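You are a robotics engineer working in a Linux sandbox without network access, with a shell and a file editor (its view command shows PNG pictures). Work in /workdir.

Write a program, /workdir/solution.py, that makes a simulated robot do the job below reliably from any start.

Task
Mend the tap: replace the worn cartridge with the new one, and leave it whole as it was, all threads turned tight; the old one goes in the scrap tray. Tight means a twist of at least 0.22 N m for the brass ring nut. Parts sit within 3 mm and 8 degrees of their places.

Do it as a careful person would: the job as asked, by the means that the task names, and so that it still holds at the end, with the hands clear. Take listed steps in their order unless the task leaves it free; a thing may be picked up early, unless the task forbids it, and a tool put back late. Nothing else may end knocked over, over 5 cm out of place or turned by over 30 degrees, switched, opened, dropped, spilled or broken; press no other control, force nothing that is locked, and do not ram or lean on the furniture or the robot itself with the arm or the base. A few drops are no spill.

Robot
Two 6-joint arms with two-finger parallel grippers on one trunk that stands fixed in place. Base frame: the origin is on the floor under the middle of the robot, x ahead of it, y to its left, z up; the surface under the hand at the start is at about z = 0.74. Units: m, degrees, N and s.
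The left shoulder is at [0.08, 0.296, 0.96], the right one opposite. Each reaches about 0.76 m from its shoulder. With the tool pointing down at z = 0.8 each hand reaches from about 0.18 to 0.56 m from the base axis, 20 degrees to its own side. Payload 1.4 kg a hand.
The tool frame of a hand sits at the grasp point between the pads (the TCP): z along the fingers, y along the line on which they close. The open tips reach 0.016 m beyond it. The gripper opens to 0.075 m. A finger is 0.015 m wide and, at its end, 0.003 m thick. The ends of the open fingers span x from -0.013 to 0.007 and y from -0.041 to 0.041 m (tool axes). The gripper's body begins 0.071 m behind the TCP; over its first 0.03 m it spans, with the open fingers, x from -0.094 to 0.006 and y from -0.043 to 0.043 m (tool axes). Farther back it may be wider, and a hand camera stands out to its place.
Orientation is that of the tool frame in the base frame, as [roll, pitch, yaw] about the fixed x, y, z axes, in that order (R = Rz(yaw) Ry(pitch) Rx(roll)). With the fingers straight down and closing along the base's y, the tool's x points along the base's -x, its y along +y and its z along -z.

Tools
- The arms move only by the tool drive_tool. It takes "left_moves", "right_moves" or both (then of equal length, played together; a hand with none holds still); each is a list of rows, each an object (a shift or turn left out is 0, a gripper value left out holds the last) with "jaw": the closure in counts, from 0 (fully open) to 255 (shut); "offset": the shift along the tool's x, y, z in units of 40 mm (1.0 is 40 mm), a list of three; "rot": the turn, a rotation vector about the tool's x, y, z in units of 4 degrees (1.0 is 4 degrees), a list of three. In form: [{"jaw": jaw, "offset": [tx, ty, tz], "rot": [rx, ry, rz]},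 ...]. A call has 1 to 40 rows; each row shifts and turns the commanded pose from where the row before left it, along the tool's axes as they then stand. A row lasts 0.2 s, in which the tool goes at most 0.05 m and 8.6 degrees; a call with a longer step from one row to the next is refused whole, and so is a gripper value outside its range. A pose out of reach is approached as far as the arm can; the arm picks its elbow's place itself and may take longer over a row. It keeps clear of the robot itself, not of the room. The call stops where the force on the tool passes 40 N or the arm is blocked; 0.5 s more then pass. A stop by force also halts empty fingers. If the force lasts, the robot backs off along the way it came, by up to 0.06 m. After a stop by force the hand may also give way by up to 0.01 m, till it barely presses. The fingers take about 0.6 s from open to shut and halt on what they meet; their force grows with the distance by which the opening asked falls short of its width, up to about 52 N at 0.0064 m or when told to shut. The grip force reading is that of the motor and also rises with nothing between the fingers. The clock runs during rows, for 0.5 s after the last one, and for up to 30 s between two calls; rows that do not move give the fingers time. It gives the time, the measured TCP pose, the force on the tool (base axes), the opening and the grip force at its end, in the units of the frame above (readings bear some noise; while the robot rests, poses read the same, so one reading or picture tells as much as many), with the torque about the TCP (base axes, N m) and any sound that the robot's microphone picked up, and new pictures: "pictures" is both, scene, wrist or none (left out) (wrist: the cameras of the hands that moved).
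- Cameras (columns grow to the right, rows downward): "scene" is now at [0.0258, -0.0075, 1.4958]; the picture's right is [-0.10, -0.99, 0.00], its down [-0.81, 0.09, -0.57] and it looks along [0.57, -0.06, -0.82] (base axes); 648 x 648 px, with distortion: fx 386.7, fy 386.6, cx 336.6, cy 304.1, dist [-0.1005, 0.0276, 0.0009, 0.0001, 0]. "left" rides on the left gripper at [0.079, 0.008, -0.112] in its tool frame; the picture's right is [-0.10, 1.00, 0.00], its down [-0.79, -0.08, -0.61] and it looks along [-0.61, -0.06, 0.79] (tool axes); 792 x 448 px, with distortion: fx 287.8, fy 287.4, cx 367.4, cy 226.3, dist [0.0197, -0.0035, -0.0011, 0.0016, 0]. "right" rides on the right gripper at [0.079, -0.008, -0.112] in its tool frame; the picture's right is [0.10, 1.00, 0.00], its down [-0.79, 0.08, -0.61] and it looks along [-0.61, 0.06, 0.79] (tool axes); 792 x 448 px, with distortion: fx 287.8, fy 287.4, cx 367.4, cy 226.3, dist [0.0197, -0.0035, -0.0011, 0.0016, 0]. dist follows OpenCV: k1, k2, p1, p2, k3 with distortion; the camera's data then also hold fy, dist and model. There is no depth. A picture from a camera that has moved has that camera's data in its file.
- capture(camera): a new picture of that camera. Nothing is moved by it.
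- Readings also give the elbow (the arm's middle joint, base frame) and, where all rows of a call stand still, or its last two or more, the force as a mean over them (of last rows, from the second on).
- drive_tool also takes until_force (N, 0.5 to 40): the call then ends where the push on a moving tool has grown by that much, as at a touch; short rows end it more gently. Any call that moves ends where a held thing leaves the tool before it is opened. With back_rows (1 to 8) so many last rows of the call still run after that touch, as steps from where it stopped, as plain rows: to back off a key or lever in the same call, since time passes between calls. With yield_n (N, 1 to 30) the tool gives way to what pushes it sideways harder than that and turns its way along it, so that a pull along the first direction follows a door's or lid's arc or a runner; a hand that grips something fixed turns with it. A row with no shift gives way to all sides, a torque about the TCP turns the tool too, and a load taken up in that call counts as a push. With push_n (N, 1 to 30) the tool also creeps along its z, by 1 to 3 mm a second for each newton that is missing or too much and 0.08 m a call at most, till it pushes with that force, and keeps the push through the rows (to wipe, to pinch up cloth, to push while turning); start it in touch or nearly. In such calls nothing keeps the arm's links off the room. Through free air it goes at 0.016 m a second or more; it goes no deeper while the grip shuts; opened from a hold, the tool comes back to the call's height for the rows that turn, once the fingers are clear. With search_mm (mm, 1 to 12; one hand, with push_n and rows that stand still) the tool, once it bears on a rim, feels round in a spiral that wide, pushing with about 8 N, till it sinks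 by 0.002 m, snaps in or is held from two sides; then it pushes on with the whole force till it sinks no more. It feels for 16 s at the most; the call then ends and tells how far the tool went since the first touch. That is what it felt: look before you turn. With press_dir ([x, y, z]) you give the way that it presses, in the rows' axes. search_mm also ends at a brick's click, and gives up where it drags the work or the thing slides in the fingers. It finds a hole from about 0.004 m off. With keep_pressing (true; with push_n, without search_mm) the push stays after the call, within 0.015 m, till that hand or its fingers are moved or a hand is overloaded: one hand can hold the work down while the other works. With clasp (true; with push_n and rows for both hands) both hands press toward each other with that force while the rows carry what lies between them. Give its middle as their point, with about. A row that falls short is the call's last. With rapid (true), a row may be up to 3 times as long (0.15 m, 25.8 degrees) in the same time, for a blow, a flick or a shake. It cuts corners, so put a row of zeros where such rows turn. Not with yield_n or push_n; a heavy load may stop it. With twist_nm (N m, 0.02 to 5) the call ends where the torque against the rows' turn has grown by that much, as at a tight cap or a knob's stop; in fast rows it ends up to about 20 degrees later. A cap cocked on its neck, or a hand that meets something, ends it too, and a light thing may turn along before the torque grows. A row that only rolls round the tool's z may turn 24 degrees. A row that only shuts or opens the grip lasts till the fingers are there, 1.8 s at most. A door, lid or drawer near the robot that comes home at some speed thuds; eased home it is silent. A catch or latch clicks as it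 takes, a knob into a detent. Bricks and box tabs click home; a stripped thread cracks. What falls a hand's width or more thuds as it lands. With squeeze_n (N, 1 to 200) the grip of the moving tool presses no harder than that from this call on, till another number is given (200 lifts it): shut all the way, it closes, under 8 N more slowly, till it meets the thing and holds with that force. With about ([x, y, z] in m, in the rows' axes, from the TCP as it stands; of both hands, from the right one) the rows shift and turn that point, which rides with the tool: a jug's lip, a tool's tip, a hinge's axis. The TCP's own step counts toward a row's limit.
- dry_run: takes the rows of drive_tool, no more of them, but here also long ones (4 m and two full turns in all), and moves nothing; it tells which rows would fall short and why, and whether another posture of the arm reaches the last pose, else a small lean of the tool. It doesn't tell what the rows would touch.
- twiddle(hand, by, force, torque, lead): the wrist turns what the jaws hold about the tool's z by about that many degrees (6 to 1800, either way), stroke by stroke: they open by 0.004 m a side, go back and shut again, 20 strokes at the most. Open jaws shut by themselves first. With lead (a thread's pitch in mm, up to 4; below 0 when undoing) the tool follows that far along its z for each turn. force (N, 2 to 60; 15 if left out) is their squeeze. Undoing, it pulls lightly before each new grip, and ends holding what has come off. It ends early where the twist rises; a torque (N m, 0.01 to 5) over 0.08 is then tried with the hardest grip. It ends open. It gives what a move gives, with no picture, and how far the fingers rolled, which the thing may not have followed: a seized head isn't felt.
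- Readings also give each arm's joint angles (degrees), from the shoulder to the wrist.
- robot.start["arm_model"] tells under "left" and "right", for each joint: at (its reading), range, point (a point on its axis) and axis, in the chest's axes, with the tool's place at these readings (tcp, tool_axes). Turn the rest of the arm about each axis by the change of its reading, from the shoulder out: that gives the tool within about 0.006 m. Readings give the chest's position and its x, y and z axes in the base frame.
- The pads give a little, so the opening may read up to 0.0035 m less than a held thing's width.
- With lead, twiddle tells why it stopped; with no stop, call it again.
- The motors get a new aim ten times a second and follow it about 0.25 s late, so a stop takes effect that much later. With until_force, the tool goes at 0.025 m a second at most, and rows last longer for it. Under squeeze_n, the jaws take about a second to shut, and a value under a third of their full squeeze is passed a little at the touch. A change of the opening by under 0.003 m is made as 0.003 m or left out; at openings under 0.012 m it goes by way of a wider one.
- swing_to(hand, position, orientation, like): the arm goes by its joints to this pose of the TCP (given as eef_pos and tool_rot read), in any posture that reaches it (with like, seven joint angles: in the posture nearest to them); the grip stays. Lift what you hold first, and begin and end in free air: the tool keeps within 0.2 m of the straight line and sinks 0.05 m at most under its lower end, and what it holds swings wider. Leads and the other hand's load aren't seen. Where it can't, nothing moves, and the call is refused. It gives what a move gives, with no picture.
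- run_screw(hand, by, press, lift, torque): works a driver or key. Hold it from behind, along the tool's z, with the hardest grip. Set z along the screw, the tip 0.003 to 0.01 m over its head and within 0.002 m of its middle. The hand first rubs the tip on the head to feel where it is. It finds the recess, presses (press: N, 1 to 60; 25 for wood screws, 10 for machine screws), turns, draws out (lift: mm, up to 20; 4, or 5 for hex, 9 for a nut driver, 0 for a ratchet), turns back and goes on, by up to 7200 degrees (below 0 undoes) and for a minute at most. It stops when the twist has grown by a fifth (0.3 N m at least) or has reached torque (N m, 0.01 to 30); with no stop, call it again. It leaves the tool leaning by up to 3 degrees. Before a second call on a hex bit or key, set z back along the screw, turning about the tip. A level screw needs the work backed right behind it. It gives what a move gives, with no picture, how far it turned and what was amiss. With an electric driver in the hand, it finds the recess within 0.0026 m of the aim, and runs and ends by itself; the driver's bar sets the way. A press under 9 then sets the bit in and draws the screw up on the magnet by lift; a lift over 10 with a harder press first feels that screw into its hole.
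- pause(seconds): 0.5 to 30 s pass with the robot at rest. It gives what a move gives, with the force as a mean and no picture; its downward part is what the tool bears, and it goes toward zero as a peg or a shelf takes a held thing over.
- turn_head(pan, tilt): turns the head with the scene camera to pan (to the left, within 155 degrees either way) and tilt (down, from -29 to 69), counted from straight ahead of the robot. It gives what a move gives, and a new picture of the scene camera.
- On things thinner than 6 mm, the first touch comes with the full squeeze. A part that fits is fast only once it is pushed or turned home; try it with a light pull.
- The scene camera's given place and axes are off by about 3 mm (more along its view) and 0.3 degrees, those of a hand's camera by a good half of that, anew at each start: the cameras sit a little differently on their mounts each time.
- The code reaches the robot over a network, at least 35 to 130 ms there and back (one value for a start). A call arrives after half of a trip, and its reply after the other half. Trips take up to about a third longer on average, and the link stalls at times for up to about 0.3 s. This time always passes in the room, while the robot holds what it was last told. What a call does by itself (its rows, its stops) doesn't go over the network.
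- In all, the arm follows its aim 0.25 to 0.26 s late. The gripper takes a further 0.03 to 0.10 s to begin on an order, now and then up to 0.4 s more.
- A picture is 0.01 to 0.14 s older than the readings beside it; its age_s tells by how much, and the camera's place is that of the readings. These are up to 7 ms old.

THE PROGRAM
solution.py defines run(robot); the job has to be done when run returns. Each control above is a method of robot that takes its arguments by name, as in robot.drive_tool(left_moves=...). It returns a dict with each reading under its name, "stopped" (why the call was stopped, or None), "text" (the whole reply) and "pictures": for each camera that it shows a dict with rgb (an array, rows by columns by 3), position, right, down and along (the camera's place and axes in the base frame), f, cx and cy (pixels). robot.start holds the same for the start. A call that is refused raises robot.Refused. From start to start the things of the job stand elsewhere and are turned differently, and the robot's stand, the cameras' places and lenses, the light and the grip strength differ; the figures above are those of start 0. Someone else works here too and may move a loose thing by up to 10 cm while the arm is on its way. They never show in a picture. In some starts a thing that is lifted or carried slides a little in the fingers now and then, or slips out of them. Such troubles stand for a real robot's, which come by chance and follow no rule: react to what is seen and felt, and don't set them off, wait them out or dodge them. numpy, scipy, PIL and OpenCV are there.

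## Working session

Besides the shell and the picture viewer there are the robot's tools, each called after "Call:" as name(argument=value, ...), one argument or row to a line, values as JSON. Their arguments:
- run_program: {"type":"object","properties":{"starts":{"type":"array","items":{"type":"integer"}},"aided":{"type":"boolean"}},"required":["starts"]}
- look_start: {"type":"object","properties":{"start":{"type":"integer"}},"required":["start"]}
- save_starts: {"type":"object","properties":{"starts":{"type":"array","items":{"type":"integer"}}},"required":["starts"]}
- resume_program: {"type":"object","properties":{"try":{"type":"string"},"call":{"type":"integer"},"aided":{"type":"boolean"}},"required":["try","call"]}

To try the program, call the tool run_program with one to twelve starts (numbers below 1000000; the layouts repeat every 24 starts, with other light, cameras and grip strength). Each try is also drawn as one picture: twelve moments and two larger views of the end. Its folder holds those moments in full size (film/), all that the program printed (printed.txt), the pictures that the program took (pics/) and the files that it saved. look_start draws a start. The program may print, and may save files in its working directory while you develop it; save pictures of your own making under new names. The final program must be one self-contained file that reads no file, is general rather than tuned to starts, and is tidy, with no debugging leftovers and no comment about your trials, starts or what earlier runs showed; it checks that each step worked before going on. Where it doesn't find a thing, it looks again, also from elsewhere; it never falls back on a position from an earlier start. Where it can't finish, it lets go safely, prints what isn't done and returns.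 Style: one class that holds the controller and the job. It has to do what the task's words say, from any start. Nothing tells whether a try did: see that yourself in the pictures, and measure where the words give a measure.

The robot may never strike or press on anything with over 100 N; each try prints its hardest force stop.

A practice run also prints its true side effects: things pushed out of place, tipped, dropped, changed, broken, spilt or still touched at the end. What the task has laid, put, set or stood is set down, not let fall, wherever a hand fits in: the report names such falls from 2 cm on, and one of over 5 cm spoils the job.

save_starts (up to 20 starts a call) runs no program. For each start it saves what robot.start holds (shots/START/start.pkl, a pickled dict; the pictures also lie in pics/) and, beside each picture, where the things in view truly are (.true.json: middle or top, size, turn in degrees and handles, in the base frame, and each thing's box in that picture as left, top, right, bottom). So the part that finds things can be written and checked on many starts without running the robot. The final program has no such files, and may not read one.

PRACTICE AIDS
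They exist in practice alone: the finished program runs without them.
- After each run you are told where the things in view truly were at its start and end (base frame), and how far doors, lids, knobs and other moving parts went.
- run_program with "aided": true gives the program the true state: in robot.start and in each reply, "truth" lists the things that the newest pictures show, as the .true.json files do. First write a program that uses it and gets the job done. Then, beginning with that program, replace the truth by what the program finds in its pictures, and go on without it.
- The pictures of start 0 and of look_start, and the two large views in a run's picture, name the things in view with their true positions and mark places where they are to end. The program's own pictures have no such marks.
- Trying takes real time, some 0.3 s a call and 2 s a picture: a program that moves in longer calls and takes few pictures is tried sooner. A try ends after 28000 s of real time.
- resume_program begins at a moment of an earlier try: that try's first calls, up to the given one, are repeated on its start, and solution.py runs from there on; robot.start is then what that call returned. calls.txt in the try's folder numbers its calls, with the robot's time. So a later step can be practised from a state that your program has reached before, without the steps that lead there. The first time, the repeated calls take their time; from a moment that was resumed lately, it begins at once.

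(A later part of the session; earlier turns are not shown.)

Call:
run_program(
  starts=[70,84,86,89,93,90,95,96,97,98,100,101],
  aided=true,
)

```text
start 70: the program ran to its end; ended at 658 s after 487 calls; force stops 0; side effects: none; picture: runs/048_start70/film.png
truly, at the start (base frame, m): new cartridge middle [0.492, 0.086, 0.773], turned 7.0 degrees; chrome dome middle [0.54, 0.25, 0.832], turned -90.0 degrees; tap lever middle [0.54, 0.218, 0.871], turned -90.0 degrees; scrap tray top [0.436, -0.231, 0.744], turned -83.0 degrees; scrap tray middle [0.436, -0.231, 0.755], turned -83.0 degrees; 60 mm tile wedge middle [0.355, -0.36, 0.746], turned -99.0 degrees
truly, at the end (base frame, m): new cartridge middle [0.538, 0.25, 0.838], turned -90.0 degrees; brass ring nut middle [0.54, 0.25, 0.83], turned -28.0 degrees; chrome dome middle [0.54, 0.25, 0.832], turned -142.0 degrees; tap lever middle [0.54, 0.218, 0.871], turned -90.0 degrees; worn cartridge middle [0.435, -0.23, 0.777], turned -149.0 degrees; scrap tray top [0.436, -0.231, 0.744], turned -83.0 degrees
#444 Setback while fitting the lever: the lever slipped out of the fingers
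#487 The tap is mended.

start 84: the program ran to its end; ended at 620 s after 438 calls; force stops 0; side effects: none; picture: runs/048_start84/film.png
truly, at the start (base frame, m): new cartridge middle [0.488, 0.003, 0.773], turned -64.0 degrees; chrome dome middle [0.49, 0.3, 0.832], turned -90.0 degrees; tap lever middle [0.49, 0.268, 0.871], turned -90.0 degrees; scrap tray top [0.534, -0.126, 0.744], turned 87.0 degrees; 60 mm tile wedge middle [0.305, -0.31, 0.746], turned -99.0 degrees; scrap tray middle [0.534, -0.126, 0.755], turned 87.0 degrees
truly, at the end (base frame, m): new cartridge middle [0.489, 0.3, 0.838], turned -90.0 degrees; brass ring nut middle [0.49, 0.3, 0.83], turned -47.0 degrees; chrome dome middle [0.49, 0.3, 0.832], turned -123.0 degrees; tap lever middle [0.49, 0.268, 0.871], turned -90.0 degrees; worn cartridge middle [0.553, -0.119, 0.777], turned -101.0 degrees; scrap tray top [0.534, -0.126, 0.744], turned 87.0 degrees; 60 mm tile wedge middle [0.305, -0.31, 0.746], turned -99.0 degrees
#438 The tap is mended.

start 86: the program ran to its end; ended at 758 s after 551 calls; force stops 0; side effects: none; picture: runs/048_start86/film.png
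truly, at the start (base frame, m): new cartridge middle [0.542, -0.054, 0.773], turned 64.0 degrees; chrome dome middle [0.49, 0.2, 0.832], turned -90.0 degrees; tap lever middle [0.49, 0.167, 0.871], turned -90.0 degrees; scrap tray top [0.603, -0.209, 0.744], turned -4.0 degrees; 60 mm tile wedge middle [0.305, -0.41, 0.746], turned -99.0 degrees
truly, at the end (base frame, m): new cartridge middle [0.488, 0.2, 0.838], turned -90.0 degrees; brass ring nut middle [0.49, 0.2, 0.83], turned -25.0 degrees; chrome dome middle [0.49, 0.2, 0.832], turned -80.0 degrees; tap lever middle [0.49, 0.167, 0.871], turned -90.0 degrees; worn cartridge middle [0.581, -0.207, 0.777], turned 170.0 degrees; scrap tray top [0.603, -0.209, 0.744], turned -4.0 degrees; 60 mm tile wedge middle [0.305, -0.41, 0.746], turned -99.0 degrees
#207 Setback while fitting the new cartridge: the new cartridge slipped out of the fingers
#551 The tap is mended.

start 89: the program ran to its end; ended at 632 s after 459 calls; force stops 0; side effects: none; picture: runs/048_start89/film.png
truly, at the start (base frame, m): new cartridge middle [0.459, 0.117, 0.773], turned 130.0 degrees; chrome dome middle [0.49, 0.25, 0.832], turned -90.0 degrees; tap lever middle [0.49, 0.218, 0.871], turned -90.0 degrees; scrap tray top [0.577, -0.311, 0.744], turned -61.0 degrees; 60 mm tile wedge middle [0.305, -0.36, 0.746], turned -99.0 degrees; scrap tray middle [0.577, -0.311, 0.755], turned -61.0 degrees
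truly, at the end (base frame, m): new cartridge middle [0.489, 0.249, 0.838], turned -90.0 degrees; brass ring nut middle [0.49, 0.25, 0.83], turned -6.0 degrees; chrome dome middle [0.49, 0.25, 0.832], turned -74.0 degrees; tap lever middle [0.49, 0.217, 0.871], turned -90.0 degrees; worn cartridge middle [0.578, -0.308, 0.777], turned -151.0 degrees; scrap tray top [0.577, -0.311, 0.744], turned -61.0 degrees; 60 mm tile wedge middle [0.305, -0.36, 0.746], turned -99.0 degrees
#126 Setback while taking the ring nut off: the ring nut slipped out of the fingers
#363 Setback while fitting the dome: the dome is no longer where it was
#459 The tap is mended.

start 93: the program ran to its end; ended at 667 s after 491 calls; force stops 0; side effects: none; picture: runs/048_start93/film.png
truly, at the start (base frame, m): new cartridge middle [0.487, 0.017, 0.773], turned -98.0 degrees; chrome dome middle [0.49, 0.25, 0.832], turned -90.0 degrees; tap lever middle [0.49, 0.218, 0.871], turned -90.0 degrees; scrap tray top [0.396, -0.169, 0.744], turned -13.0 degrees; 60 mm tile wedge middle [0.305, -0.36, 0.746], turned -99.0 degrees; scrap tray middle [0.396, -0.169, 0.755], turned -13.0 degrees
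truly, at the end (base frame, m): new cartridge middle [0.488, 0.25, 0.838], turned -92.0 degrees; brass ring nut middle [0.49, 0.25, 0.83], turned 100.0 degrees; chrome dome middle [0.49, 0.25, 0.832], turned -10.0 degrees; tap lever middle [0.49, 0.218, 0.871], turned -90.0 degrees; worn cartridge middle [0.403, -0.17, 0.777], turned -170.0 degrees; scrap tray top [0.396, -0.169, 0.744], turned -13.0 degrees; 60 mm tile wedge middle [0.305, -0.36, 0.746], turned -99.0 degrees
#115 Setback while taking the ring nut off: the ring nut slipped out of the fingers
#192 Setback while scrapping the worn cartridge: the worn cartridge is no longer where it was
#214 Setback while scrapping the worn cartridge: the fingers missed the worn cartridge
#225 Setback while scrapping the worn cartridge: the worn cartridge is no longer where it was
#491 The tap is mended.

start 90: the program ran to its end; ended at 621 s after 437 calls; force stops 0; side effects: none; picture: runs/048_start90/film.png
truly, at the start (base frame, m): new cartridge middle [0.539, 0.038, 0.773], turned 75.0 degrees; chrome dome middle [0.49, 0.35, 0.832], turned -90.0 degrees; tap lever middle [0.49, 0.318, 0.871], turned -90.0 degrees; scrap tray top [0.378, -0.091, 0.744], turned -92.0 degrees; 60 mm tile wedge middle [0.305, -0.26, 0.746], turned -99.0 degrees; scrap tray middle [0.378, -0.091, 0.755], turned -92.0 degrees
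truly, at the end (base frame, m): new cartridge middle [0.488, 0.35, 0.838], turned -91.0 degrees; brass ring nut middle [0.49, 0.35, 0.83], turned -37.0 degrees; chrome dome middle [0.49, 0.35, 0.832], turned -111.0 degrees; tap lever middle [0.49, 0.318, 0.871], turned -90.0 degrees; worn cartridge middle [0.377, -0.092, 0.777], turned -70.0 degrees; scrap tray top [0.378, -0.091, 0.744], turned -92.0 degrees
#437 The tap is mended.

start 95: the program ran to its end; ended at 783 s after 526 calls; force stops 0; side effects: none; picture: runs/048_start95/film.png
truly, at the start (base frame, m): new cartridge middle [0.432, -0.103, 0.773], turned 17.0 degrees; chrome dome middle [0.49, 0.25, 0.832], turned -90.0 degrees; tap lever middle [0.49, 0.218, 0.871], turned -90.0 degrees; scrap tray top [0.57, -0.168, 0.744], turned 61.0 degrees; 60 mm tile wedge middle [0.305, -0.36, 0.746], turned -99.0 degrees; scrap tray middle [0.57, -0.168, 0.755], turned 61.0 degrees
truly, at the end (base frame, m): new cartridge middle [0.488, 0.25, 0.838], turned -90.0 degrees; chrome dome middle [0.49, 0.25, 0.832], turned -104.0 degrees; tap lever middle [0.49, 0.218, 0.871], turned -90.0 degrees; worn cartridge middle [0.565, -0.172, 0.777], turned -80.0 degrees; scrap tray top [0.57, -0.169, 0.744], turned 61.0 degrees; 60 mm tile wedge middle [0.305, -0.36, 0.746], turned -99.0 degrees
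#283 Setback while fitting the new cartridge: no grip suits the new cartridge
#526 The tap is mended.

start 96: the program ran to its end; ended at 757 s after 457 calls; force stops 0; side effects: none; picture: runs/048_start96/film.png
truly, at the start (base frame, m): new cartridge middle [0.59, 0.044, 0.773], turned 65.0 degrees; chrome dome middle [0.49, 0.2, 0.832], turned -90.0 degrees; tap lever middle [0.49, 0.168, 0.871], turned -90.0 degrees; scrap tray top [0.5, -0.272, 0.744], turned -105.0 degrees; scrap tray middle [0.5, -0.272, 0.755], turned -105.0 degrees; 60 mm tile wedge middle [0.305, -0.41, 0.746], turned -99.0 degrees
truly, at the end (base frame, m): new cartridge middle [0.488, 0.2, 0.838], turned -90.0 degrees; brass ring nut middle [0.49, 0.2, 0.83], turned 78.0 degrees; chrome dome middle [0.49, 0.2, 0.832], turned -69.0 degrees; tap lever middle [0.494, 0.579, 0.75], turned 122.0 degrees; worn cartridge middle [0.501, -0.274, 0.777], turned 149.0 degrees; scrap tray top [0.5, -0.272, 0.744], turned -105.0 degrees; 60 mm tile wedge middle [0.305, -0.41, 0.746], turned -99.0 degrees
#22 Setback while taking the lever off: the lever slipped out of the fingers
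#37 Setback while taking the lever off: no grip suits the lever
#66 Setback while taking the lever off: the lever is another way up than it seemed
#169 Setback while taking the ring nut off: the ring nut slipped out of the fingers
#444 Setback while fitting the lever: no grip suits the lever
#446 Setback while fitting the lever: no grip suits the lever
#448 Setback while fitting the lever: no grip suits the lever
#450 Setback while fitting the lever: no grip suits the lever
#452 Setback while fitting the lever: no grip suits the lever
#454 Setback while fitting the lever: no grip suits the lever
#457 Not done: fitting the lever

start 97: the program ran to its end; ended at 656 s after 454 calls; force stops 0; side effects: none; picture: runs/048_start97/film.png
truly, at the start (base frame, m): new cartridge middle [0.37, -0.139, 0.773], turned -38.0 degrees; chrome dome middle [0.49, 0.2, 0.832], turned -90.0 degrees; tap lever middle [0.49, 0.168, 0.871], turned -90.0 degrees; scrap tray top [0.553, -0.171, 0.744], turned -129.0 degrees; 60 mm tile wedge middle [0.305, -0.41, 0.746], turned -99.0 degrees; scrap tray middle [0.553, -0.171, 0.755], turned -129.0 degrees
truly, at the end (base frame, m): new cartridge middle [0.488, 0.201, 0.838], turned -90.0 degrees; chrome dome middle [0.49, 0.2, 0.832], turned -73.0 degrees; tap lever middle [0.49, 0.168, 0.871], turned -90.0 degrees; worn cartridge middle [0.554, -0.17, 0.777], turned -111.0 degrees; scrap tray top [0.553, -0.171, 0.744], turned -129.0 degrees; 60 mm tile wedge middle [0.305, -0.41, 0.746], turned -99.0 degrees
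#454 The tap is mended.

start 98: the program ran to its end; ended at 589 s after 429 calls; force stops 0; side effects: none; picture: runs/048_start98/film.png
truly, at the start (base frame, m): new cartridge middle [0.45, -0.106, 0.773], turned -122.0 degrees; chrome dome middle [0.54, 0.3, 0.832], turned -90.0 degrees; tap lever middle [0.54, 0.268, 0.871], turned -90.0 degrees; scrap tray top [0.492, -0.274, 0.744], turned -99.0 degrees; 60 mm tile wedge middle [0.355, -0.31, 0.746], turned -99.0 degrees; scrap tray middle [0.492, -0.274, 0.755], turned -99.0 degrees
truly, at the end (base frame, m): new cartridge middle [0.538, 0.3, 0.838], turned -90.0 degrees; chrome dome middle [0.54, 0.3, 0.832], turned -96.0 degrees; tap lever middle [0.54, 0.268, 0.871], turned -91.0 degrees; worn cartridge middle [0.493, -0.274, 0.777], turned 158.0 degrees; scrap tray top [0.492, -0.274, 0.744], turned -99.0 degrees
#429 The tap is mended.

start 100: the program ran to its end; ended at 560 s after 425 calls; force stops 0; side effects: none; picture: runs/048_start100/film.png
truly, at the start (base frame, m): new cartridge middle [0.472, -0.116, 0.773], turned 128.0 degrees; chrome dome middle [0.49, 0.3, 0.832], turned -90.0 degrees; tap lever middle [0.49, 0.268, 0.871], turned -90.0 degrees; scrap tray top [0.455, 0.033, 0.744], turned -86.0 degrees; 60 mm tile wedge middle [0.305, -0.31, 0.746], turned -99.0 degrees; scrap tray middle [0.455, 0.033, 0.755], turned -86.0 degrees
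truly, at the end (base frame, m): new cartridge middle [0.489, 0.3, 0.838], turned -90.0 degrees; chrome dome middle [0.49, 0.3, 0.832], turned -71.0 degrees; tap lever middle [0.49, 0.268, 0.871], turned -91.0 degrees; worn cartridge middle [0.451, 0.036, 0.777], turned -140.0 degrees; scrap tray top [0.455, 0.033, 0.744], turned -86.0 degrees; 60 mm tile wedge middle [0.305, -0.31, 0.746], turned -99.0 degrees
#425 The tap is mended.

start 101: the program ran to its end; ended at 672 s after 494 calls; force stops 0; side effects: none; picture: runs/048_start101/film.png
truly, at the start (base frame, m): new cartridge middle [0.607, 0.148, 0.773], turned 115.0 degrees; chrome dome middle [0.49, 0.25, 0.832], turned -90.0 degrees; tap lever middle [0.49, 0.218, 0.871], turned -90.0 degrees; scrap tray top [0.56, -0.244, 0.744], turned -123.0 degrees; 60 mm tile wedge middle [0.305, -0.36, 0.746], turned -99.0 degrees; scrap tray middle [0.56, -0.244, 0.755], turned -123.0 degrees
truly, at the end (base frame, m): new cartridge middle [0.489, 0.25, 0.838], turned -90.0 degrees; brass ring nut middle [0.49, 0.25, 0.83], turned -31.0 degrees; chrome dome middle [0.49, 0.25, 0.832], turned -70.0 degrees; tap lever middle [0.49, 0.218, 0.871], turned -91.0 degrees; worn cartridge middle [0.558, -0.242, 0.777], turned 150.0 degrees; scrap tray top [0.56, -0.244, 0.744], turned -123.0 degrees; 60 mm tile wedge middle [0.305, -0.36, 0.746], turned -99.0 degrees
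#494 The tap is mended.
```

```bash
cd /workdir; src/lg 048_start96 "take_off(lever)" 75 "follow|settle"
```

```text
> take_off(lever) #9 t21.6
  travel(left,0.065) #10 t26.9 l p[1.3 -0.7 169.5] h-90 tl5.4,0.5 w65.1 F[-0.1 -0.2 1.9] Tz0.04
  sight_tap(left) pic 5 True [(94, 0.7)] x [0.8 -1.8 0.2 0. -0.1 -0.3] p [1.2 1.5 169.4]
  sight_tap(left) pic 6 True [(90, 0.67)] x [-0. 0.2 -0.1 0.1 -0. 0.1] p [-0.3 -0.8 133.7]
  grasp(left,lever) #15 t30.9 l p[1.1 -1.2 133.4] h-90 tl5.0,0.1 w41.0 F[0.6 0.5 0.8] Tz0.01
  sight_held(left) pic 7 True [(53, 0.88), (50, 0.83)] hold [3.8 0.4 21.8] x [0.2 1.2 -1.7 -0.1 0.1 0.3] ERR [1.3 -0.1 -2.9] yaw 0.2 tilt 0.1/0
  sight_tap(left) pic 7 True [(89, 0.7)] x [0.2 -0.4 0.3 0. 0. -0.1] p [0.7 -1. 133.]
   held at [1.2 0.9 110.9] ERR [1.2 0.4 -3.1] yaw 0.2 tilt 0.1/0
  push(left,-8) #17 t32.1 l p[0.2 -0.3 134.8] h-90 tl4.9,0.0 w41.0 F[3. -1.6 -6.8] Tz-0.01
  !! 18 ['heard: pop']
  push(left,-12) #18 t33.3 l p[-0.9 0.8 157.8] h-90 tl4.9,1.1 w41.0 F[0.7 0.1 -2.3] Tz-0.04
  sight_held(left) pic 8 True [(44, 0.73), (44, 0.73)] hold [4.5 0.1 20.5] x [0.1 1.4 -1.4 -0.2 0. -0.2] ERR [0.4 1.6 -2.] yaw -0.0 tilt 1.2/1
  sight_tap(left) pic 8 True [(87, 0.76)] x [-1. -0.3 0.1 0. 0.2 -0.1] p [-2.9 -1.2 163.8]
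   held at [-3.1 1.4 143.] ERR [0.9 1.9 -2.] yaw 0.0 tilt 1.1/1
  > park(left,left) #21 t34.9
     carry zmax 194 room 30
    !! 22 ['heard: thud, thud', 'stopped in row 8 (left hand): the held thing left the tool; the commanded pose is now the measured one']
    SLIP 22 [[0.4717, 0.2907, 0.9311], [0.0357, -0.5677, 1.0023]]
PRINT Setback while taking the lever off: the lever slipped out of the fingers
> recover() #22 t37.6
  rise(left,0.168) #23 t38.8 l p[-17.9 92.4 188.3] h-45 tl10.2,5.2 w57.7 F[0.3 -0.1 0.1] Tz0.02
  rise(right,0.168) #24 t39.6 r p[-455.8 -765.7 262.3] h-95 tl10.3,0.2 w74.9 F[0.4 0.3 0.9] Tz0.01
  > retrieve(lever) #24 t39.6
    > find(left,lever) #24 t39.6
      sight_tap(left) pic 9 True [(113, 0.97)] x [1.6 0.7 -0.1 -0. 0. -0.1] p [-19.4 92.1 187.8]
      sight_thing(lever,0.13,left) pic 9 False [..]
      travel(left) #26 t43.8 l p[-50.7 86.3 206.6] h0 tl-0.6,0.1 w57.7 F[-5.1 0. -0.7] Tz-0.06
      sight_thing(lever,0.22,left) pic 10 False [..]
      travel(left) #28 t48.1 l p[-11. 85.1 173.] h60 tl-4.8,-0.5 w57.7 F[-2.9 -0.5 -0.1] Tz-0.05
      sight_tap(left) pic 11 True [(97, 0.87)] x [0. -0. -0.2 -0. 0.1 0.1] p [-10.5 85.6 173.3]
      sight_thing(lever,0.22,left) pic 11 False [..]
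      travel(left) #30 t54.8 l p[-34.3 104.5 173.9] h-60 tl0.3,0.5 w57.7 F[3.5 1.1 0.1] Tz0.04
      sight_tap(left) pic 12 True [(67, 0.92)] x [-0.6 1. 0.5 0.1 0. -0.] p [-34.2 103.9 173.2]
      sight_thing(lever,0.22,left) pic 12 False [..]
      travel(left) #32 t62.0 l p[-9.2 78.1 169.1] h100 tl0.6,0.5 w57.7 F[0.8 0.2 0.2] Tz-0.04
      sight_tap(left) pic 13 True [(78, 0.99)] x [-0.1 0.1 -1.1 0. 0.1 -0.1] p [-8.9 78.4 169.8]
      sight_thing(lever,0.22,left) pic 13 False [..]
      travel(left) #34 t70.9 l p[-22. 109.2 169.4] h-100 tl0.6,0.1 w57.7 F[-1.5 0.3 0.1] Tz0.03
      sight_tap(left) pic 14 True [(100, 0.93)] x [-0.3 0.5 0.3 -0.1 0.1 -0.] p [-22.1 108.4 169.]
      sight_thing(lever,0.22,left) pic 14 False [..]
      travel(left) #36 t79.2 l p[-443.7 356.3 262.2] h96 tl8.0,0.4 w57.7 F[0.3 2.5 1.7] Tz-0.03
      sight_thing(lever,0.3) pic 15 True [..] [-3.4 -29.4 18.] -81 LYING3 ERR [-24.7 -380.8 28.] yaw 156.6 tilt 0.0/176
    > stand_up(lever) #37 t80.2
      > pick(left,lever) #37 t80.2
      > pick(left,lever) #37 t80.2
      > pick(left,lever) #37 t80.2
      > pick(left,lever) #37 t80.2
      > pick(left,lever) #37 t80.2
PRINT Setback while taking the lever off: no grip suits the lever
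> recover() #37 t80.2
  rise(left,0.168) #38 t82.2 l p[-443.8 356.1 262.2] h96 tl8.0,0.4 w57.7 F[0. 2.8 0.2] Tz0.00
  rise(right,0.168) #39 t83.0 r p[-455.9 -765.7 262.3] h-95 tl10.3,0.2 w74.9 F[-0.2 -0.1 -0.3] Tz0.00
  > retrieve(lever) #39 t83.0
    > find(left,lever) #39 t83.0
      sight_thing(lever,0.13,left) pic 16 False [..]
      travel(left) #41 t88.1 l p[-54.9 -25. 223.3] h-20 tl4.9,-0.7 w57.7 F[-5.8 2.7 -2.9] Tz0.00
      sight_thing(lever,0.22,left) pic 17 False [..]
      travel(left) #43 t92.4 l p[-32.9 -66.5 183.8] h40 tl10.3,-0.1 w57.7 F[-1.5 1.2 0.9] Tz-0.07
      sight_tap(left) pic 18 True [(108, 0.98)] x [1.2 0.2 -0.8 -0.2 -0. 0.1] p [-33.7 -67.1 184.1]
      sight_thing(lever,0.22,left) pic 18 False [..]
      travel(left) #45 t98.6 l p[-20.7 19.5 226.] h-80 tl5.1,0.4 w57.7 F[0.9 -0.9 -1.2] Tz0.05
      sight_thing(lever,0.22,left) pic 19 False [..]
      travel(left) #47 t106.3 l p[7.6 -46.6 189.1] h90 tl0.2,-0.4 w57.7 F[-4. 1. -0.1] Tz-0.03
      sight_tap(left) pic 20 True [(112, 0.93)] x [0.1 -0.5 -0.3 -0.3 0.1 -0.] p [8. -46.7 189.]
      sight_thing(lever,0.22,left) pic 20 False [..]
      travel(left) #49 t115.4 l p[3.6 -0.9 227.1] h-120 tl0.6,-0.1 w57.7 F[-3.3 1.2 -0.8] Tz0.04
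      sight_thing(lever,0.22,left) pic 21 False [..]
      travel(left) #51 t124.3 l p[-444.9 356.4 260.5] h96 tl8.0,0.4 w57.7 F[0. 5.1 2.4] Tz-0.04
      sight_thing(lever,0.3) pic 22 True [..] [10.4 -73.9 18.] -87 LYING3 ERR [-10.8 -425.4 28.] yaw 151.5 tilt 0.0/176
    > stand_up(lever) #52 t125.4
      > pick(left,lever) #52 t125.4
        travel(left,0.049) #53 t134.0 l p[13.5 -76.7 133.2] h-90 tl5.6,0.5 w48.8 F[-3.6 2.1 -0.4] Tz0.03
        > find(left,lever) #53 t134.0
          sight_tap(left) pic 23 True [(55, 0.72)] x [0.8 -2. -0.7 -0.3 -0.1 -0.1] p [12.6 -75.3 133.4]
          sight_thing(lever,0.13,left) pic 23 False [..]
```

```bash
cd /workdir; src/lg 048_start96 "pic 23 False" 40 "follow|settle|sight_tap"; src/lg 048_start96 "put_on(lever)" 22 "follow|settle|sight_tap|pick"; src/pv 0.8 2 048_start96:11,13,15,22
```

```text
          sight_thing(lever,0.13,left) pic 23 False [..]
          travel(left) #55 t139.8 l p[-38.1 -64.1 224.6] h-20 tl5.2,0.4 w48.8 F[1.2 0. 0.9] Tz-0.02
          sight_thing(lever,0.22,left) pic 24 False [..]
          travel(left) #57 t144.1 l p[-12.4 -101.6 185.3] h40 tl4.7,0.5 w48.8 F[-2.3 0.5 -1.3] Tz-0.03
          sight_thing(lever,0.22,left) pic 25 False [..]
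          travel(left) #59 t150.6 l p[-0.3 -56.5 188.6] h-90 tl0.2,-0.8 w48.8 F[0.5 0.9 0.] Tz0.03
          sight_thing(lever,0.22,left) pic 26 False [..]
          travel(left) #61 t158.7 l p[19.4 -94.4 192.5] h80 tl0.3,-1.4 w48.8 F[-2.1 0.7 0.7] Tz-0.05
          sight_thing(lever,0.22,left) pic 27 False [..]
          travel(left) #63 t167.6 l p[-1.6 -79. 194.2] h-130 tl-9.8,0.6 w48.8 F[0.3 0.5 2.3] Tz0.06
          sight_thing(lever,0.22,left) pic 28 False [..]
          travel(left) #65 t177.4 l p[-442. 356.6 263.4] h95 tl7.6,0.6 w48.8 F[-0.3 3. 1.7] Tz-0.03
          sight_thing(lever,0.3) pic 29 True [..] [37.9 -159.3 0.] 106 LYING2 ERR [16.7 -510.7 10.] yaw -15.7 tilt 0.0/176
PRINT Setback while taking the lever off: the lever is another way up than it seemed
> recover() #66 t178.5
  rise(left,0.168) #67 t180.2 l p[-443.2 356. 263.4] h96 tl7.6,0.4 w57.7 F[0.7 0.5 0.7] Tz0.01
  rise(right,0.168) #68 t181.0 r p[-456. -765.7 262.3] h-95 tl10.3,0.2 w74.9 F[0.9 0.5 0.1] Tz0.03
  > retrieve(lever) #68 t181.0
    > find(left,lever) #68 t181.0
      sight_thing(lever,0.13,left) pic 30 False [..]
      travel(left) #70 t187.3 l p[-10.6 -145.2 162.5] h-30 tl10.2,-0.9 w57.7 F[-6.7 4. -1.6] Tz0.04
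      sight_thing(lever,0.22,left) pic 31 False [..]
      travel(left) #72 t191.4 l p[-14.4 -188.8 160.1] h20 tl15.4,-0.0 w57.7 F[-5.2 3.9 -1.6] Tz-0.03
      sight_thing(lever,0.22,left) pic 32 False [..]
      travel(left) #74 t196.8 l p[21.7 -98.3 161.2] h-80 tl15.5,0.3 w57.7 F[4.8 -2.7 1.1] Tz0.04
      sight_thing(lever,0.22,left) pic 33 False [..]
      travel(left) #76 t204.8 l p[47.7 -146.8 171.6] h91 tl-9.8,0.1 w57.7 F[4.2 -1.7 1.9] Tz-0.01
      sight_thing(lever,0.22,left) pic 34 False [..]
      travel(left) #78 t214.4 l p[21.3 -160.1 173.] h-140 tl-9.9,-0.3 w57.7 F[6.3 -4.2 2.3] Tz0.03
      sight_thing(lever,0.22,left) pic 35 False [..]
      travel(left) #80 t224.2 l p[-441.6 354.5 256.1] h96 tl7.4,-0.4 w57.7 F[-0.2 3.3 1.7] Tz-0.07
      sight_thing(lever,0.3) pic 36 True [..] [220.4 -411.3 0.] 96 ERR [199.2 -762.7 10.] yaw -26.3 tilt 0.0/176
> take_off(lever) #81 t225.2
> take_off(dome) #81 t225.2
  travel(left,0.075) #82 t231.8 l p[-0.3 -4.1 165.5] h-30 tl5.4,-0.7 w74.9 F[-9.4 1.8 -2.4] Tz0.08
  grasp(left,dome) #93 t240.1 l p[1.9 -0.5 95.2] h-30 tl5.2,0.3 w52.3 F[5.7 -2.8 -0.1] Tz0.05
  sight_held(left) pic 40 True [(45, 0.62), (44, 0.61)] hold [2.6 0. 20.5] x [0.9 -0.5 -0.3 -0.3 -0.6 -0.2] ERR [1.2 0.3 -0.3] yaw 0.0 tilt 0.7/0
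   held at [1.2 0.9 74.4] ERR [1.2 0.9 -0.6] yaw 0.0 tilt 0.6/0
  push(left,-8) #95 t241.4 l p[0.4 0.6 96.2] h-30 tl4.8,0.2 w52.3 F[-0.3 0. -8.1] Tz-0.03
  push(left,-12) #96 t242.6 l p[0.4 0.5 97.1] h-30 tl4.8,0.3 w52.3 F[2. -0.9 -11.5] Tz-0.02
> put_on(lever) #444 t739.9
PRINT Setback while fitting the lever: no grip suits the lever
> recover() #444 t739.9
  rise(left,0.168) #445 t741.2 l p[0.2 0.1 170.5] h-10 tl3.8,-0.1 w74.9 F[-1.8 0.1 -1.4] Tz0.02
  rise(right,0.168) #446 t741.9 r p[-443.7 -759.2 260.] h-95 tl8.3,0.0 w57.3 F[0.6 -0.3 -0.1] Tz-0.01
> put_on(lever) #446 t741.9
PRINT Setback while fitting the lever: no grip suits the lever
> recover() #446 t741.9
  rise(left,0.168) #447 t743.2 l p[0.3 0.1 170.6] h-10 tl3.8,-0.1 w74.9 F[-1.6 -0.5 -1.9] Tz0.01
  rise(right,0.168) #448 t744.0 r p[-443.7 -759.2 260.] h-95 tl8.3,0.0 w57.3 F[-0.2 -0.4 -0.3] Tz-0.01
> put_on(lever) #448 t744.0
PRINT Setback while fitting the lever: no grip suits the lever
> recover() #448 t744.0
  rise(left,0.168) #449 t745.3 l p[0.4 0.1 170.7] h-10 tl3.9,-0.1 w74.9 F[-1.1 -1.3 -1.7] Tz-0.01
  rise(right,0.168) #450 t746.1 r p[-443.7 -759.2 260.] h-95 tl8.3,0.0 w57.3 F[0.3 -0.4 0.5] Tz-0.02
> put_on(lever) #450 t746.1
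PRINT Setback while fitting the lever: no grip suits the lever
> recover() #450 t746.1
  rise(left,0.168) #451 t747.4 l p[0.4 0.2 171.3] h-10 tl3.9,-0.1 w74.9 F[-1.4 0.5 -1.4] Tz0.04
  rise(right,0.168) #452 t748.1 r p[-443.7 -759.2 260.] h-95 tl8.3,0.0 w57.3 F[0.1 -0.2 -0.4] Tz-0.03
> put_on(lever) #452 t748.1
PRINT Setback while fitting the lever: no grip suits the lever
```

View /tmp/m.png

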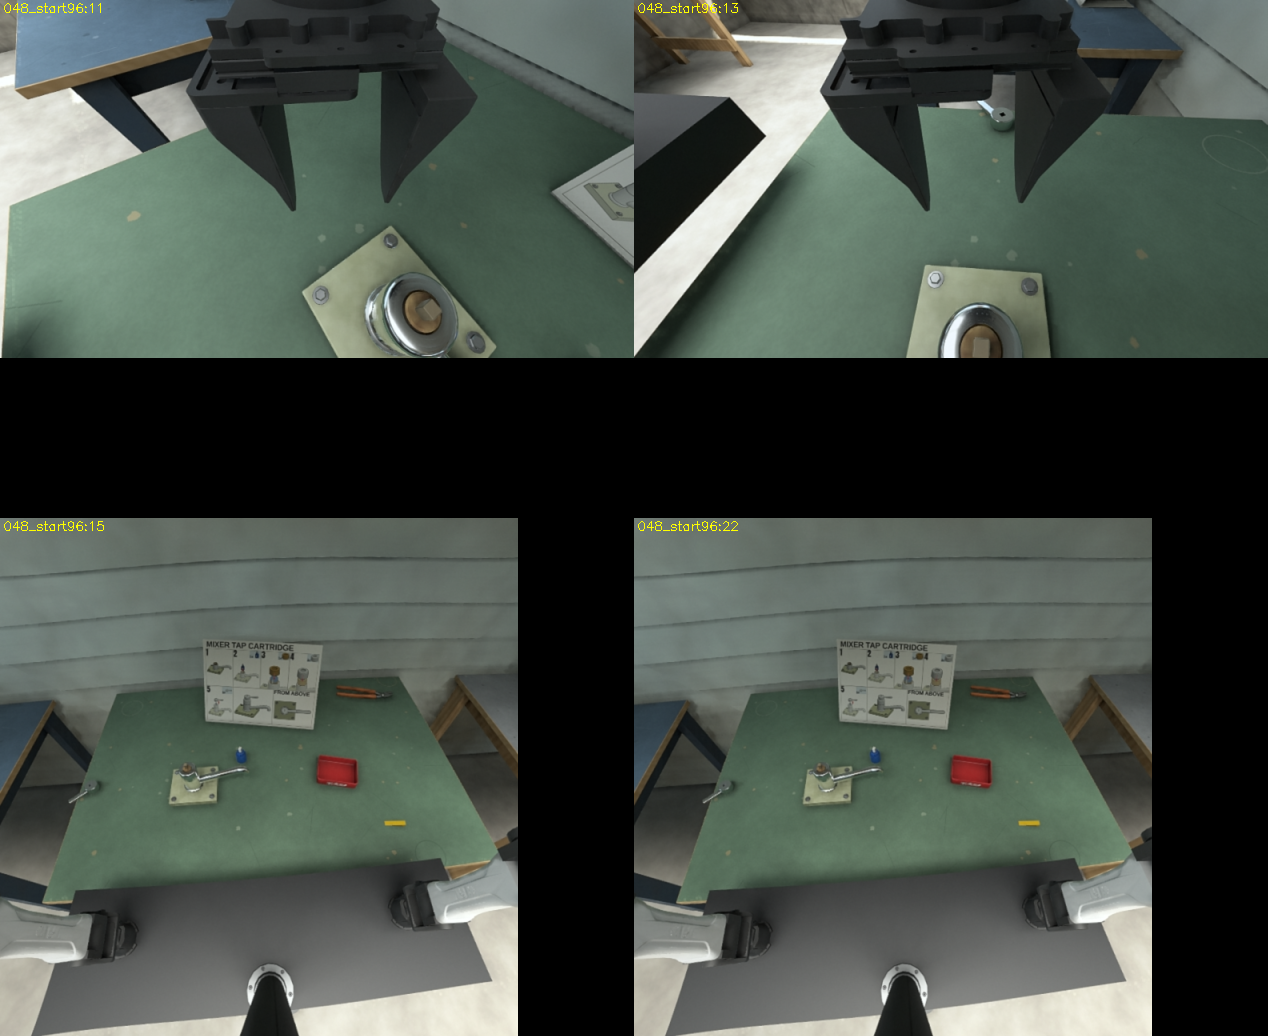

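```bash
cd /workdir; src/lg 048_start93 "scrap(worn" 62 "follow|sight_tap|rise|carry|sink"
```

```text
> scrap(worn cartridge) #167 t242.4
  > park(left,right) #167 t242.4
    travel(left) #168 t245.7 l p[-212.7 -257.9 118.1] h-50 tl5.1,0.3 w33.5 F[-1.8 1.9 0.1] Tz0.00
    sight_held(left) pic 34 True [(35, 0.88), (35, 0.88)] hold [3.9 -0.7 42.2] x [0.1 -1.1 -1.5 -0.3 0.1 1.3] ERR [5.2 -4. 0.8] yaw 0.0 tilt 0.1/1
    is_bare(left) True #169 t245.7 l p[-212.7 -257.7 118.1] h-51 tl5.0,0.4 w33.5 F[-1.8 1.9 0.1] Tz0.00
    > set_down(left,132) #169 t245.7
      settle(left,0.002) True #170 t247.2 l p[-214.6 -260.2 52.1] h-50 tl4.7,0.5 w33.5 F[0.5 -0.8 2.1] Tz-0.01
      release(left,table) #177 t252.9 l p[-214.5 -258.2 42.8] h-50 tl4.5,0.6 w58.5 F[0.1 -0.1 0.6] Tz0.02
  travel(left) #179 t260.5 l p[-469.3 323.1 260.] h97 tl13.9,-1.6 w58.5 F[0.4 -0.7 1.8] Tz0.05
  > calibrate(right,1) #179 t260.5
    travel(right) #180 t268.2 r p[-95.3 -94.7 140.4] h50 tl34.6,0.4 w74.9 F[-1.8 -2.4 0.4] Tz0.03
  > pick(right,worn cartridge) #181 t268.2
    travel(right,0.058) #182 t271.2 r p[-214.1 -253.9 115.4] h60 tl5.8,0.1 w58.1 F[-1.1 -0.4 1.9] Tz-0.04
    > find(right,worn cartridge) #182 t271.2
      sight_thing(worn cartridge,0.13,right) pic 36 False [(14, 0.4), (16, 0.47)]
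      travel(right) #184 t272.9 r p[-234.7 -268.1 172.1] h50 tl-0.6,-0.3 w58.1 F[-2.4 -4.3 -1.6] Tz0.05
      sight_thing(worn cartridge,0.22,right) pic 37 False [(11, 0.46), (11, 0.5)]
      travel(right) #186 t276.1 r p[-212.4 -276.3 173.5] h120 tl0.2,0.0 w58.1 F[3.6 3.7 0.4] Tz0.00
      sight_thing(worn cartridge,0.22,right) pic 38 True [(7, 0.32), (14, 0.61)] [-201.2 -243.8 0.] -2 ERR [17.2 8. 0.] yaw 0.0 tilt 0.0/0
    travel(right) #188 t279.1 r p[-203.1 -246.5 112.8] h60 tl4.6,0.3 w58.1 F[-2.5 -3. -0.5] Tz0.07
    settle(right,0.0025) True #190 t280.9 r p[-202.2 -243.4 90.4] h60 tl4.5,0.1 w58.1 F[0.5 2.4 1.7] Tz-0.03
    sight_thing(worn cartridge,0,right) pic 39 False [(14, 0.34)]
PRINT Setback while scrapping the worn cartridge: the worn cartridge is no longer where it was
> recover() #192 t282.0
> scrap(worn cartridge) #195 t285.0
  > pick(right,worn cartridge) #195 t285.0
    travel(right,0.058) #196 t287.7 r p[-201.2 -238.7 115.9] h100 tl5.2,-0.2 w58.1 F[-0.1 0.5 1.6] Tz-0.04
    > find(right,worn cartridge) #196 t287.7
      sight_thing(worn cartridge,0.13,right) pic 40 False [(14, 0.42), (14, 0.42)]
      travel(right) #198 t290.3 r p[-218.6 -255.7 170.6] h50 tl-0.9,-0.2 w58.1 F[-3.4 -3.9 -1.2] Tz0.05
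      sight_thing(worn cartridge,0.22,right) pic 41 False [(12, 0.52), (9, 0.39)]
      travel(right) #200 t293.6 r p[-198. -263. 174.2] h120 tl0.3,-0.2 w58.1 F[0.7 -0.6 0.8] Tz-0.05
      sight_thing(worn cartridge,0.22,right) pic 42 True [(13, 0.57), (14, 0.61)] [-199.2 -246.8 0.] 0 ERR [19.2 5. 0.] yaw 0.0 tilt 0.0/0
    travel(right) #202 t295.4 r p[-199.4 -249.1 110.7] h100 tl4.6,0.4 w58.1 F[0.9 0.4 2.1] Tz0.04
    settle(right,0.0025) True #203 t296.4 r p[-200. -246. 90.1] h100 tl4.9,0.0 w58.1 F[0.7 1. 1.1] Tz0.04
    sight_thing(worn cartridge,0,right) pic 43 True [(19, 0.51)] [-207.5 -252. 0.] 1 ERR [10.9 -0.3 0.] yaw 0.0 tilt 0.0/0
    settle(right,0.0015) True #207 t299.6 r p[-208.2 -251.4 40.2] h100 tl4.9,0.1 w58.1 F[-2. -2.6 0.5] Tz0.04
    sight_thing(worn cartridge,0,right) pic 44 True [(21, 0.42)] [-214.6 -253.6 0.] 1 ERR [3.7 -1.9 0.] yaw 0.0 tilt 0.0/0
    settle(right) True #212 t302.8 r p[-214.1 -253.1 40.5] h100 tl4.9,0.1 w58.1 F[-1.8 -1.6 0.3] Tz-0.02
PRINT Setback while scrapping the worn cartridge: the fingers missed the worn cartridge
> recover() #214 t305.2
> scrap(worn cartridge) #217 t308.9
  > pick(right,worn cartridge) #217 t308.9
    travel(right,0.058) #218 t314.8 r p[-212.6 -252.6 116.2] h-50 tl5.0,0.1 w57.7 F[2.6 3.9 1.] Tz0.06
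    > find(right,worn cartridge) #218 t314.8
      sight_thing(worn cartridge,0.13,right) pic 45 False [(14, 0.41), (14, 0.42)]
      travel(right) #220 t318.8 r p[-233.5 -264.6 172.] h50 tl-0.6,0.1 w57.7 F[0. -0.6 -0.4] Tz-0.02
      sight_thing(worn cartridge,0.22,right) pic 46 True [(15, 0.65), (13, 0.57)] [-203.4 -249.5 0.] 2 ERR [8.9 1.3 0.] yaw 0.0 tilt 0.0/0
    travel(right) #222 t322.6 r p[-202.5 -250.9 115.1] h-40 tl5.2,0.3 w57.7 F[-0.7 0. 1.3] Tz0.08
    settle(right,0.0025) True #223 t323.6 r p[-202.6 -249.4 91.3] h-40 tl4.7,-0.2 w57.7 F[-0.3 0.5 1.6] Tz-0.02
    sight_thing(worn cartridge,0,right) pic 47 True [(17, 0.41)] [-213.9 -252.8 0.] 1 ERR [-1.5 -2. 0.] yaw 0.0 tilt 0.0/0
PRINT Setback while scrapping the worn cartridge: the worn cartridge is no longer where it was
> recover() #225 t325.0
> scrap(worn cartridge) #228 t327.9
  > pick(right,worn cartridge) #228 t327.9
    travel(right,0.058) #229 t332.0 r p[-212.2 -250.9 115.6] h50 tl4.8,0.1 w57.7 F[-0.7 -1.1 0.4] Tz-0.03
    > find(right,worn cartridge) #229 t332.0
      sight_thing(worn cartridge,0.13,right) pic 48 False [(14, 0.4), (16, 0.46)]
      travel(right) #231 t333.7 r p[-231.4 -264.3 172.7] h50 tl-0.1,0.1 w57.7 F[-0.8 -2.5 0.] Tz0.05
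      sight_thing(worn cartridge,0.22,right) pic 49 True [(17, 0.81), (19, 0.9)] [-206. -250.3 0.] -3 ERR [6.4 0.5 0.] yaw 0.0 tilt 0.0/0
    travel(right) #233 t335.2 r p[-203.8 -250.6 115.4] h50 tl5.6,-0.2 w57.7 F[0.7 0.6 1.3] Tz-0.05
    settle(right,0.0025) True #234 t336.2 r p[-205. -250.6 90.3] h50 tl4.5,0.0 w57.7 F[0.8 -0.2 1.9] Tz0.04
```

```bash
cd /workdir; src/lg 048_start95 "put_on(new" 130 "follow|sight_tap|rise|carry|sink|settle|sight_held|is_bare|release|set_down|find|travel" | head -60
```

```text
> put_on(new cartridge) #203 t297.9
  > pick(left,new cartridge) #204 t306.2
      sight_thing(new cartridge,0.13,left) pic 38 True [(44, 1.0), (44, 1.0)] [-51.8 -354.5 0.] -160 ERR [6.5 -2.4 0.] yaw -87.0 tilt 0.0/0
      sight_thing(new cartridge,0.13,left) pic 39 True [(56, 0.89), (56, 0.89)] [-51.8 -353.7 0.] -100 ERR [6.5 -1.6 0.] yaw -27.0 tilt 0.0/0
      sight_thing(new cartridge,0.13,left) pic 40 True [..] [-52. -355.4 0.] -72 ERR [6.3 -3.4 0.] yaw 0.6 tilt 0.0/0
      sight_thing(new cartridge,0.13,left) pic 41 True [(56, 0.9), (57, 0.9)] [-50.5 -353.2 0.] -72 ERR [7.8 -1.2 0.] yaw 0.6 tilt 0.0/0
      sight_thing(new cartridge,0.13,left) pic 42 True [..] [-51.3 -355.7 0.] -72 ERR [7. -3.7 0.] yaw 1.1 tilt 0.0/0
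      sight_thing(new cartridge,0.13,left) pic 43 True [(54, 0.89), (54, 0.89)] [-51.2 -352.9 0.] -72 ERR [7.1 -0.8 0.] yaw 1.1 tilt 0.0/0
  > pick(left,new cartridge) #217 t340.2
      sight_thing(new cartridge,0.13,left) pic 44 True [..] [-50.8 -355.8 0.] -72 ERR [7.5 -3.7 0.] yaw 0.7 tilt 0.0/0
      sight_thing(new cartridge,0.13,left) pic 45 True [(55, 0.9), (55, 0.9)] [-50.9 -353.2 0.] -72 ERR [7.4 -1.2 0.] yaw 0.7 tilt 0.0/0
      sight_thing(new cartridge,0.13,left) pic 46 True [..] [-51.3 -355.4 0.] -73 ERR [7. -3.3 0.] yaw 0.5 tilt 0.0/0
      sight_thing(new cartridge,0.13,left) pic 47 True [(55, 0.9), (55, 0.9)] [-51.1 -352.8 0.] -73 ERR [7.2 -0.7 0.] yaw 0.5 tilt 0.0/0
      sight_thing(new cartridge,0.13,left) pic 48 True [..] [-51.3 -355.7 0.] -72 ERR [7. -3.6 0.] yaw 1.1 tilt 0.0/0
      sight_thing(new cartridge,0.13,left) pic 49 True [(59, 0.91), (58, 0.91)] [-50.8 -352.7 0.] -72 ERR [7.5 -0.7 0.] yaw 1.1 tilt 0.0/0
  > pick(left,new cartridge) #229 t367.8
      sight_thing(new cartridge,0.13,left) pic 50 True [..] [-51.7 -355.5 0.] -70 ERR [6.6 -3.5 0.] yaw 2.5 tilt 0.0/0
      sight_thing(new cartridge,0.13,left) pic 51 True [(56, 0.89), (57, 0.9)] [-50.8 -352.6 0.] -70 ERR [7.5 -0.5 0.] yaw 2.5 tilt 0.0/0
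      sight_thing(new cartridge,0.13,left) pic 52 True [..] [-50.9 -356. 0.] -72 ERR [7.4 -3.9 0.] yaw 1.1 tilt 0.0/0
      sight_thing(new cartridge,0.13,left) pic 53 True [(54, 0.86), (57, 0.9)] [-51.7 -352.7 0.] -72 ERR [6.5 -0.7 0.] yaw 1.1 tilt 0.0/0
      sight_thing(new cartridge,0.13,left) pic 54 True [..] [-51.4 -355.6 0.] -72 ERR [6.9 -3.5 0.] yaw 0.7 tilt 0.0/0
      sight_thing(new cartridge,0.13,left) pic 55 True [(55, 0.92), (53, 0.88)] [-51. -353.2 0.] -72 ERR [7.3 -1.1 0.] yaw 0.7 tilt 0.0/0
  > pick(left,new cartridge) #241 t395.6
      sight_thing(new cartridge,0.13,left) pic 56 True [..] [-51.1 -356. 0.] -73 ERR [7.2 -4. 0.] yaw 0.2 tilt 0.0/0
      sight_thing(new cartridge,0.13,left) pic 57 True [(58, 0.91), (57, 0.92)] [-50.6 -353.1 0.] -73 ERR [7.7 -1. 0.] yaw 0.2 tilt 0.0/0
      sight_thing(new cartridge,0.13,left) pic 58 True [..] [-51.2 -355.5 0.] -73 ERR [7.1 -3.5 0.] yaw 0.1 tilt 0.0/0
      sight_thing(new cartridge,0.13,left) pic 59 True [(56, 0.9), (56, 0.9)] [-50.8 -352.6 0.] -73 ERR [7.5 -0.6 0.] yaw 0.1 tilt 0.0/0
      sight_thing(new cartridge,0.13,left) pic 60 True [..] [-51.1 -355.3 0.] -72 ERR [7.2 -3.2 0.] yaw 0.7 tilt 0.0/0
      sight_thing(new cartridge,0.13,left) pic 61 True [(53, 0.87), (54, 0.89)] [-50.9 -353. 0.] -72 ERR [7.4 -1. 0.] yaw 0.7 tilt 0.0/0
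  > pick(left,new cartridge) #253 t423.5
      sight_thing(new cartridge,0.13,left) pic 62 True [..] [-51.9 -355.2 0.] -71 ERR [6.4 -3.2 0.] yaw 1.8 tilt 0.0/0
    sight_thing(new cartridge,0,left) pic 63 True [(48, 0.81), (48, 0.81)] [-51.8 -355. 0.] -72 ERR [6.5 -3. 0.] yaw 0.8 tilt 0.0/0
    sight_thing(new cartridge,0,left) pic 64 True [(55, 0.81), (55, 0.81)] [-52. -355.8 0.] -73 ERR [6.3 -3.7 0.] yaw 0.3 tilt 0.0/0
    grasp(left,new cartridge) #269 t440.9 l p[-51.6 -350.1 37.8] h70 tl-14.8,0.6 w34.0 F[-1.8 -0.1 0.4] Tz-0.02
  > park(left,left,180) #271 t442.6
PRINT Setback while fitting the new cartridge: no grip suits the new cartridge
> recover() #283 t457.5
> put_on(new cartridge) #286 t460.7
  > pick(left,new cartridge) #286 t460.7
      sight_thing(new cartridge,0.13,left) pic 67 True [..] [-153.9 -18.3 0.] 177 ERR [0.1 -0.3 0.] yaw -0.7 tilt 0.0/0
    sight_thing(new cartridge,0,left) pic 68 True [(55, 0.83), (55, 0.83)] [-154.2 -18.5 0.] 178 ERR [-0.2 -0.4 0.] yaw -0.3 tilt 0.0/0
    sight_thing(new cartridge,0,left) pic 69 True [(81, 0.89), (81, 0.88)] [-154.5 -18.9 0.] 177 ERR [-0.5 -0.9 0.] yaw -0.8 tilt 0.0/0
    grasp(left,new cartridge) #296 t470.9 l p[-155.2 -19.1 39.8] h-0 tl4.5,-0.0 w33.4 F[-0.3 0.8 1.4] Tz0.02
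  > offer(new cartridge,0.073) #298 t472.5
     held at [-3.6 1.3 106.5] ERR [0.4 0.3 -2.5] yaw -0.9 tilt 0.6/0
    > align() #303 t477.6
       held at [-2.5 -0.9 90.2] ERR [0.5 1.1 -2.8] yaw -0.2 tilt 0.6/0
       held at [0.1 -1. 90.] ERR [1.1 1. -2.] yaw -0.6 tilt 0.1/0
       held at [-0.1 0.7 91.] ERR [0.9 0.7 -2.] yaw -0.1 tilt 0.1/0
  push(left,10) #325 t495.3 l p[-2.3 0.1 110.3] h2 tl5.1,-0.1 w33.4 F[2.5 -0.8 8.9] Tz-0.01
  push(left,15) #326 t496.5 l p[-2.2 0.3 105.9] h2 tl4.9,-0.0 w33.4 F[-5.4 -0.4 11.7] Tz0.04
  push(left,19) #327 t497.8 l p[-2.2 0.3 103.2] h2 tl5.0,-0.0 w33.4 F[0.1 -0.8 17.2] Tz0.02
  push(left,23) #328 t499.1 l p[-2.3 0.3 102.7] h2 tl5.0,-0.0 w33.4 F[-0.2 -0.3 22.] Tz0.01
  push(left,27) #329 t500.3 l p[-3.5 0.3 101.7] h2 tl4.7,-0.0 w33.4 F[-0.4 -0.5 27.1] Tz0.03
  height_over_seat(new cartridge) -1.5 [..] #332 t502.5 l p[-1. -0.2 104.7] h2 tl5.2,-0.2 w58.4 F[-6.9 0.2 0.7] Tz-0.01
> put_on(ring nut) #333 t504.4
  > pick(left,ring nut) #333 t504.4
      sight_thing(ring nut,0.13,left) pic 76 True [(35, 0.73), (35, 0.73)] [-153.7 281.2 0.] 2 ERR [-4.7 0.2 0.] yaw 0.0 tilt 0.0/0
    sight_thing(ring nut,0,left) pic 77 True [(43, 0.77)] [-154.9 281.4 0.] 4 ERR [-5.9 0.4 0.] yaw 0.0 tilt 0.0/0
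    sight_thing(ring nut,0,left) pic 78 True [(51, 0.78)] [-154.6 281.1 0.] -2 ERR [-5.6 0.1 0.] yaw 0.0 tilt 0.0/0
```

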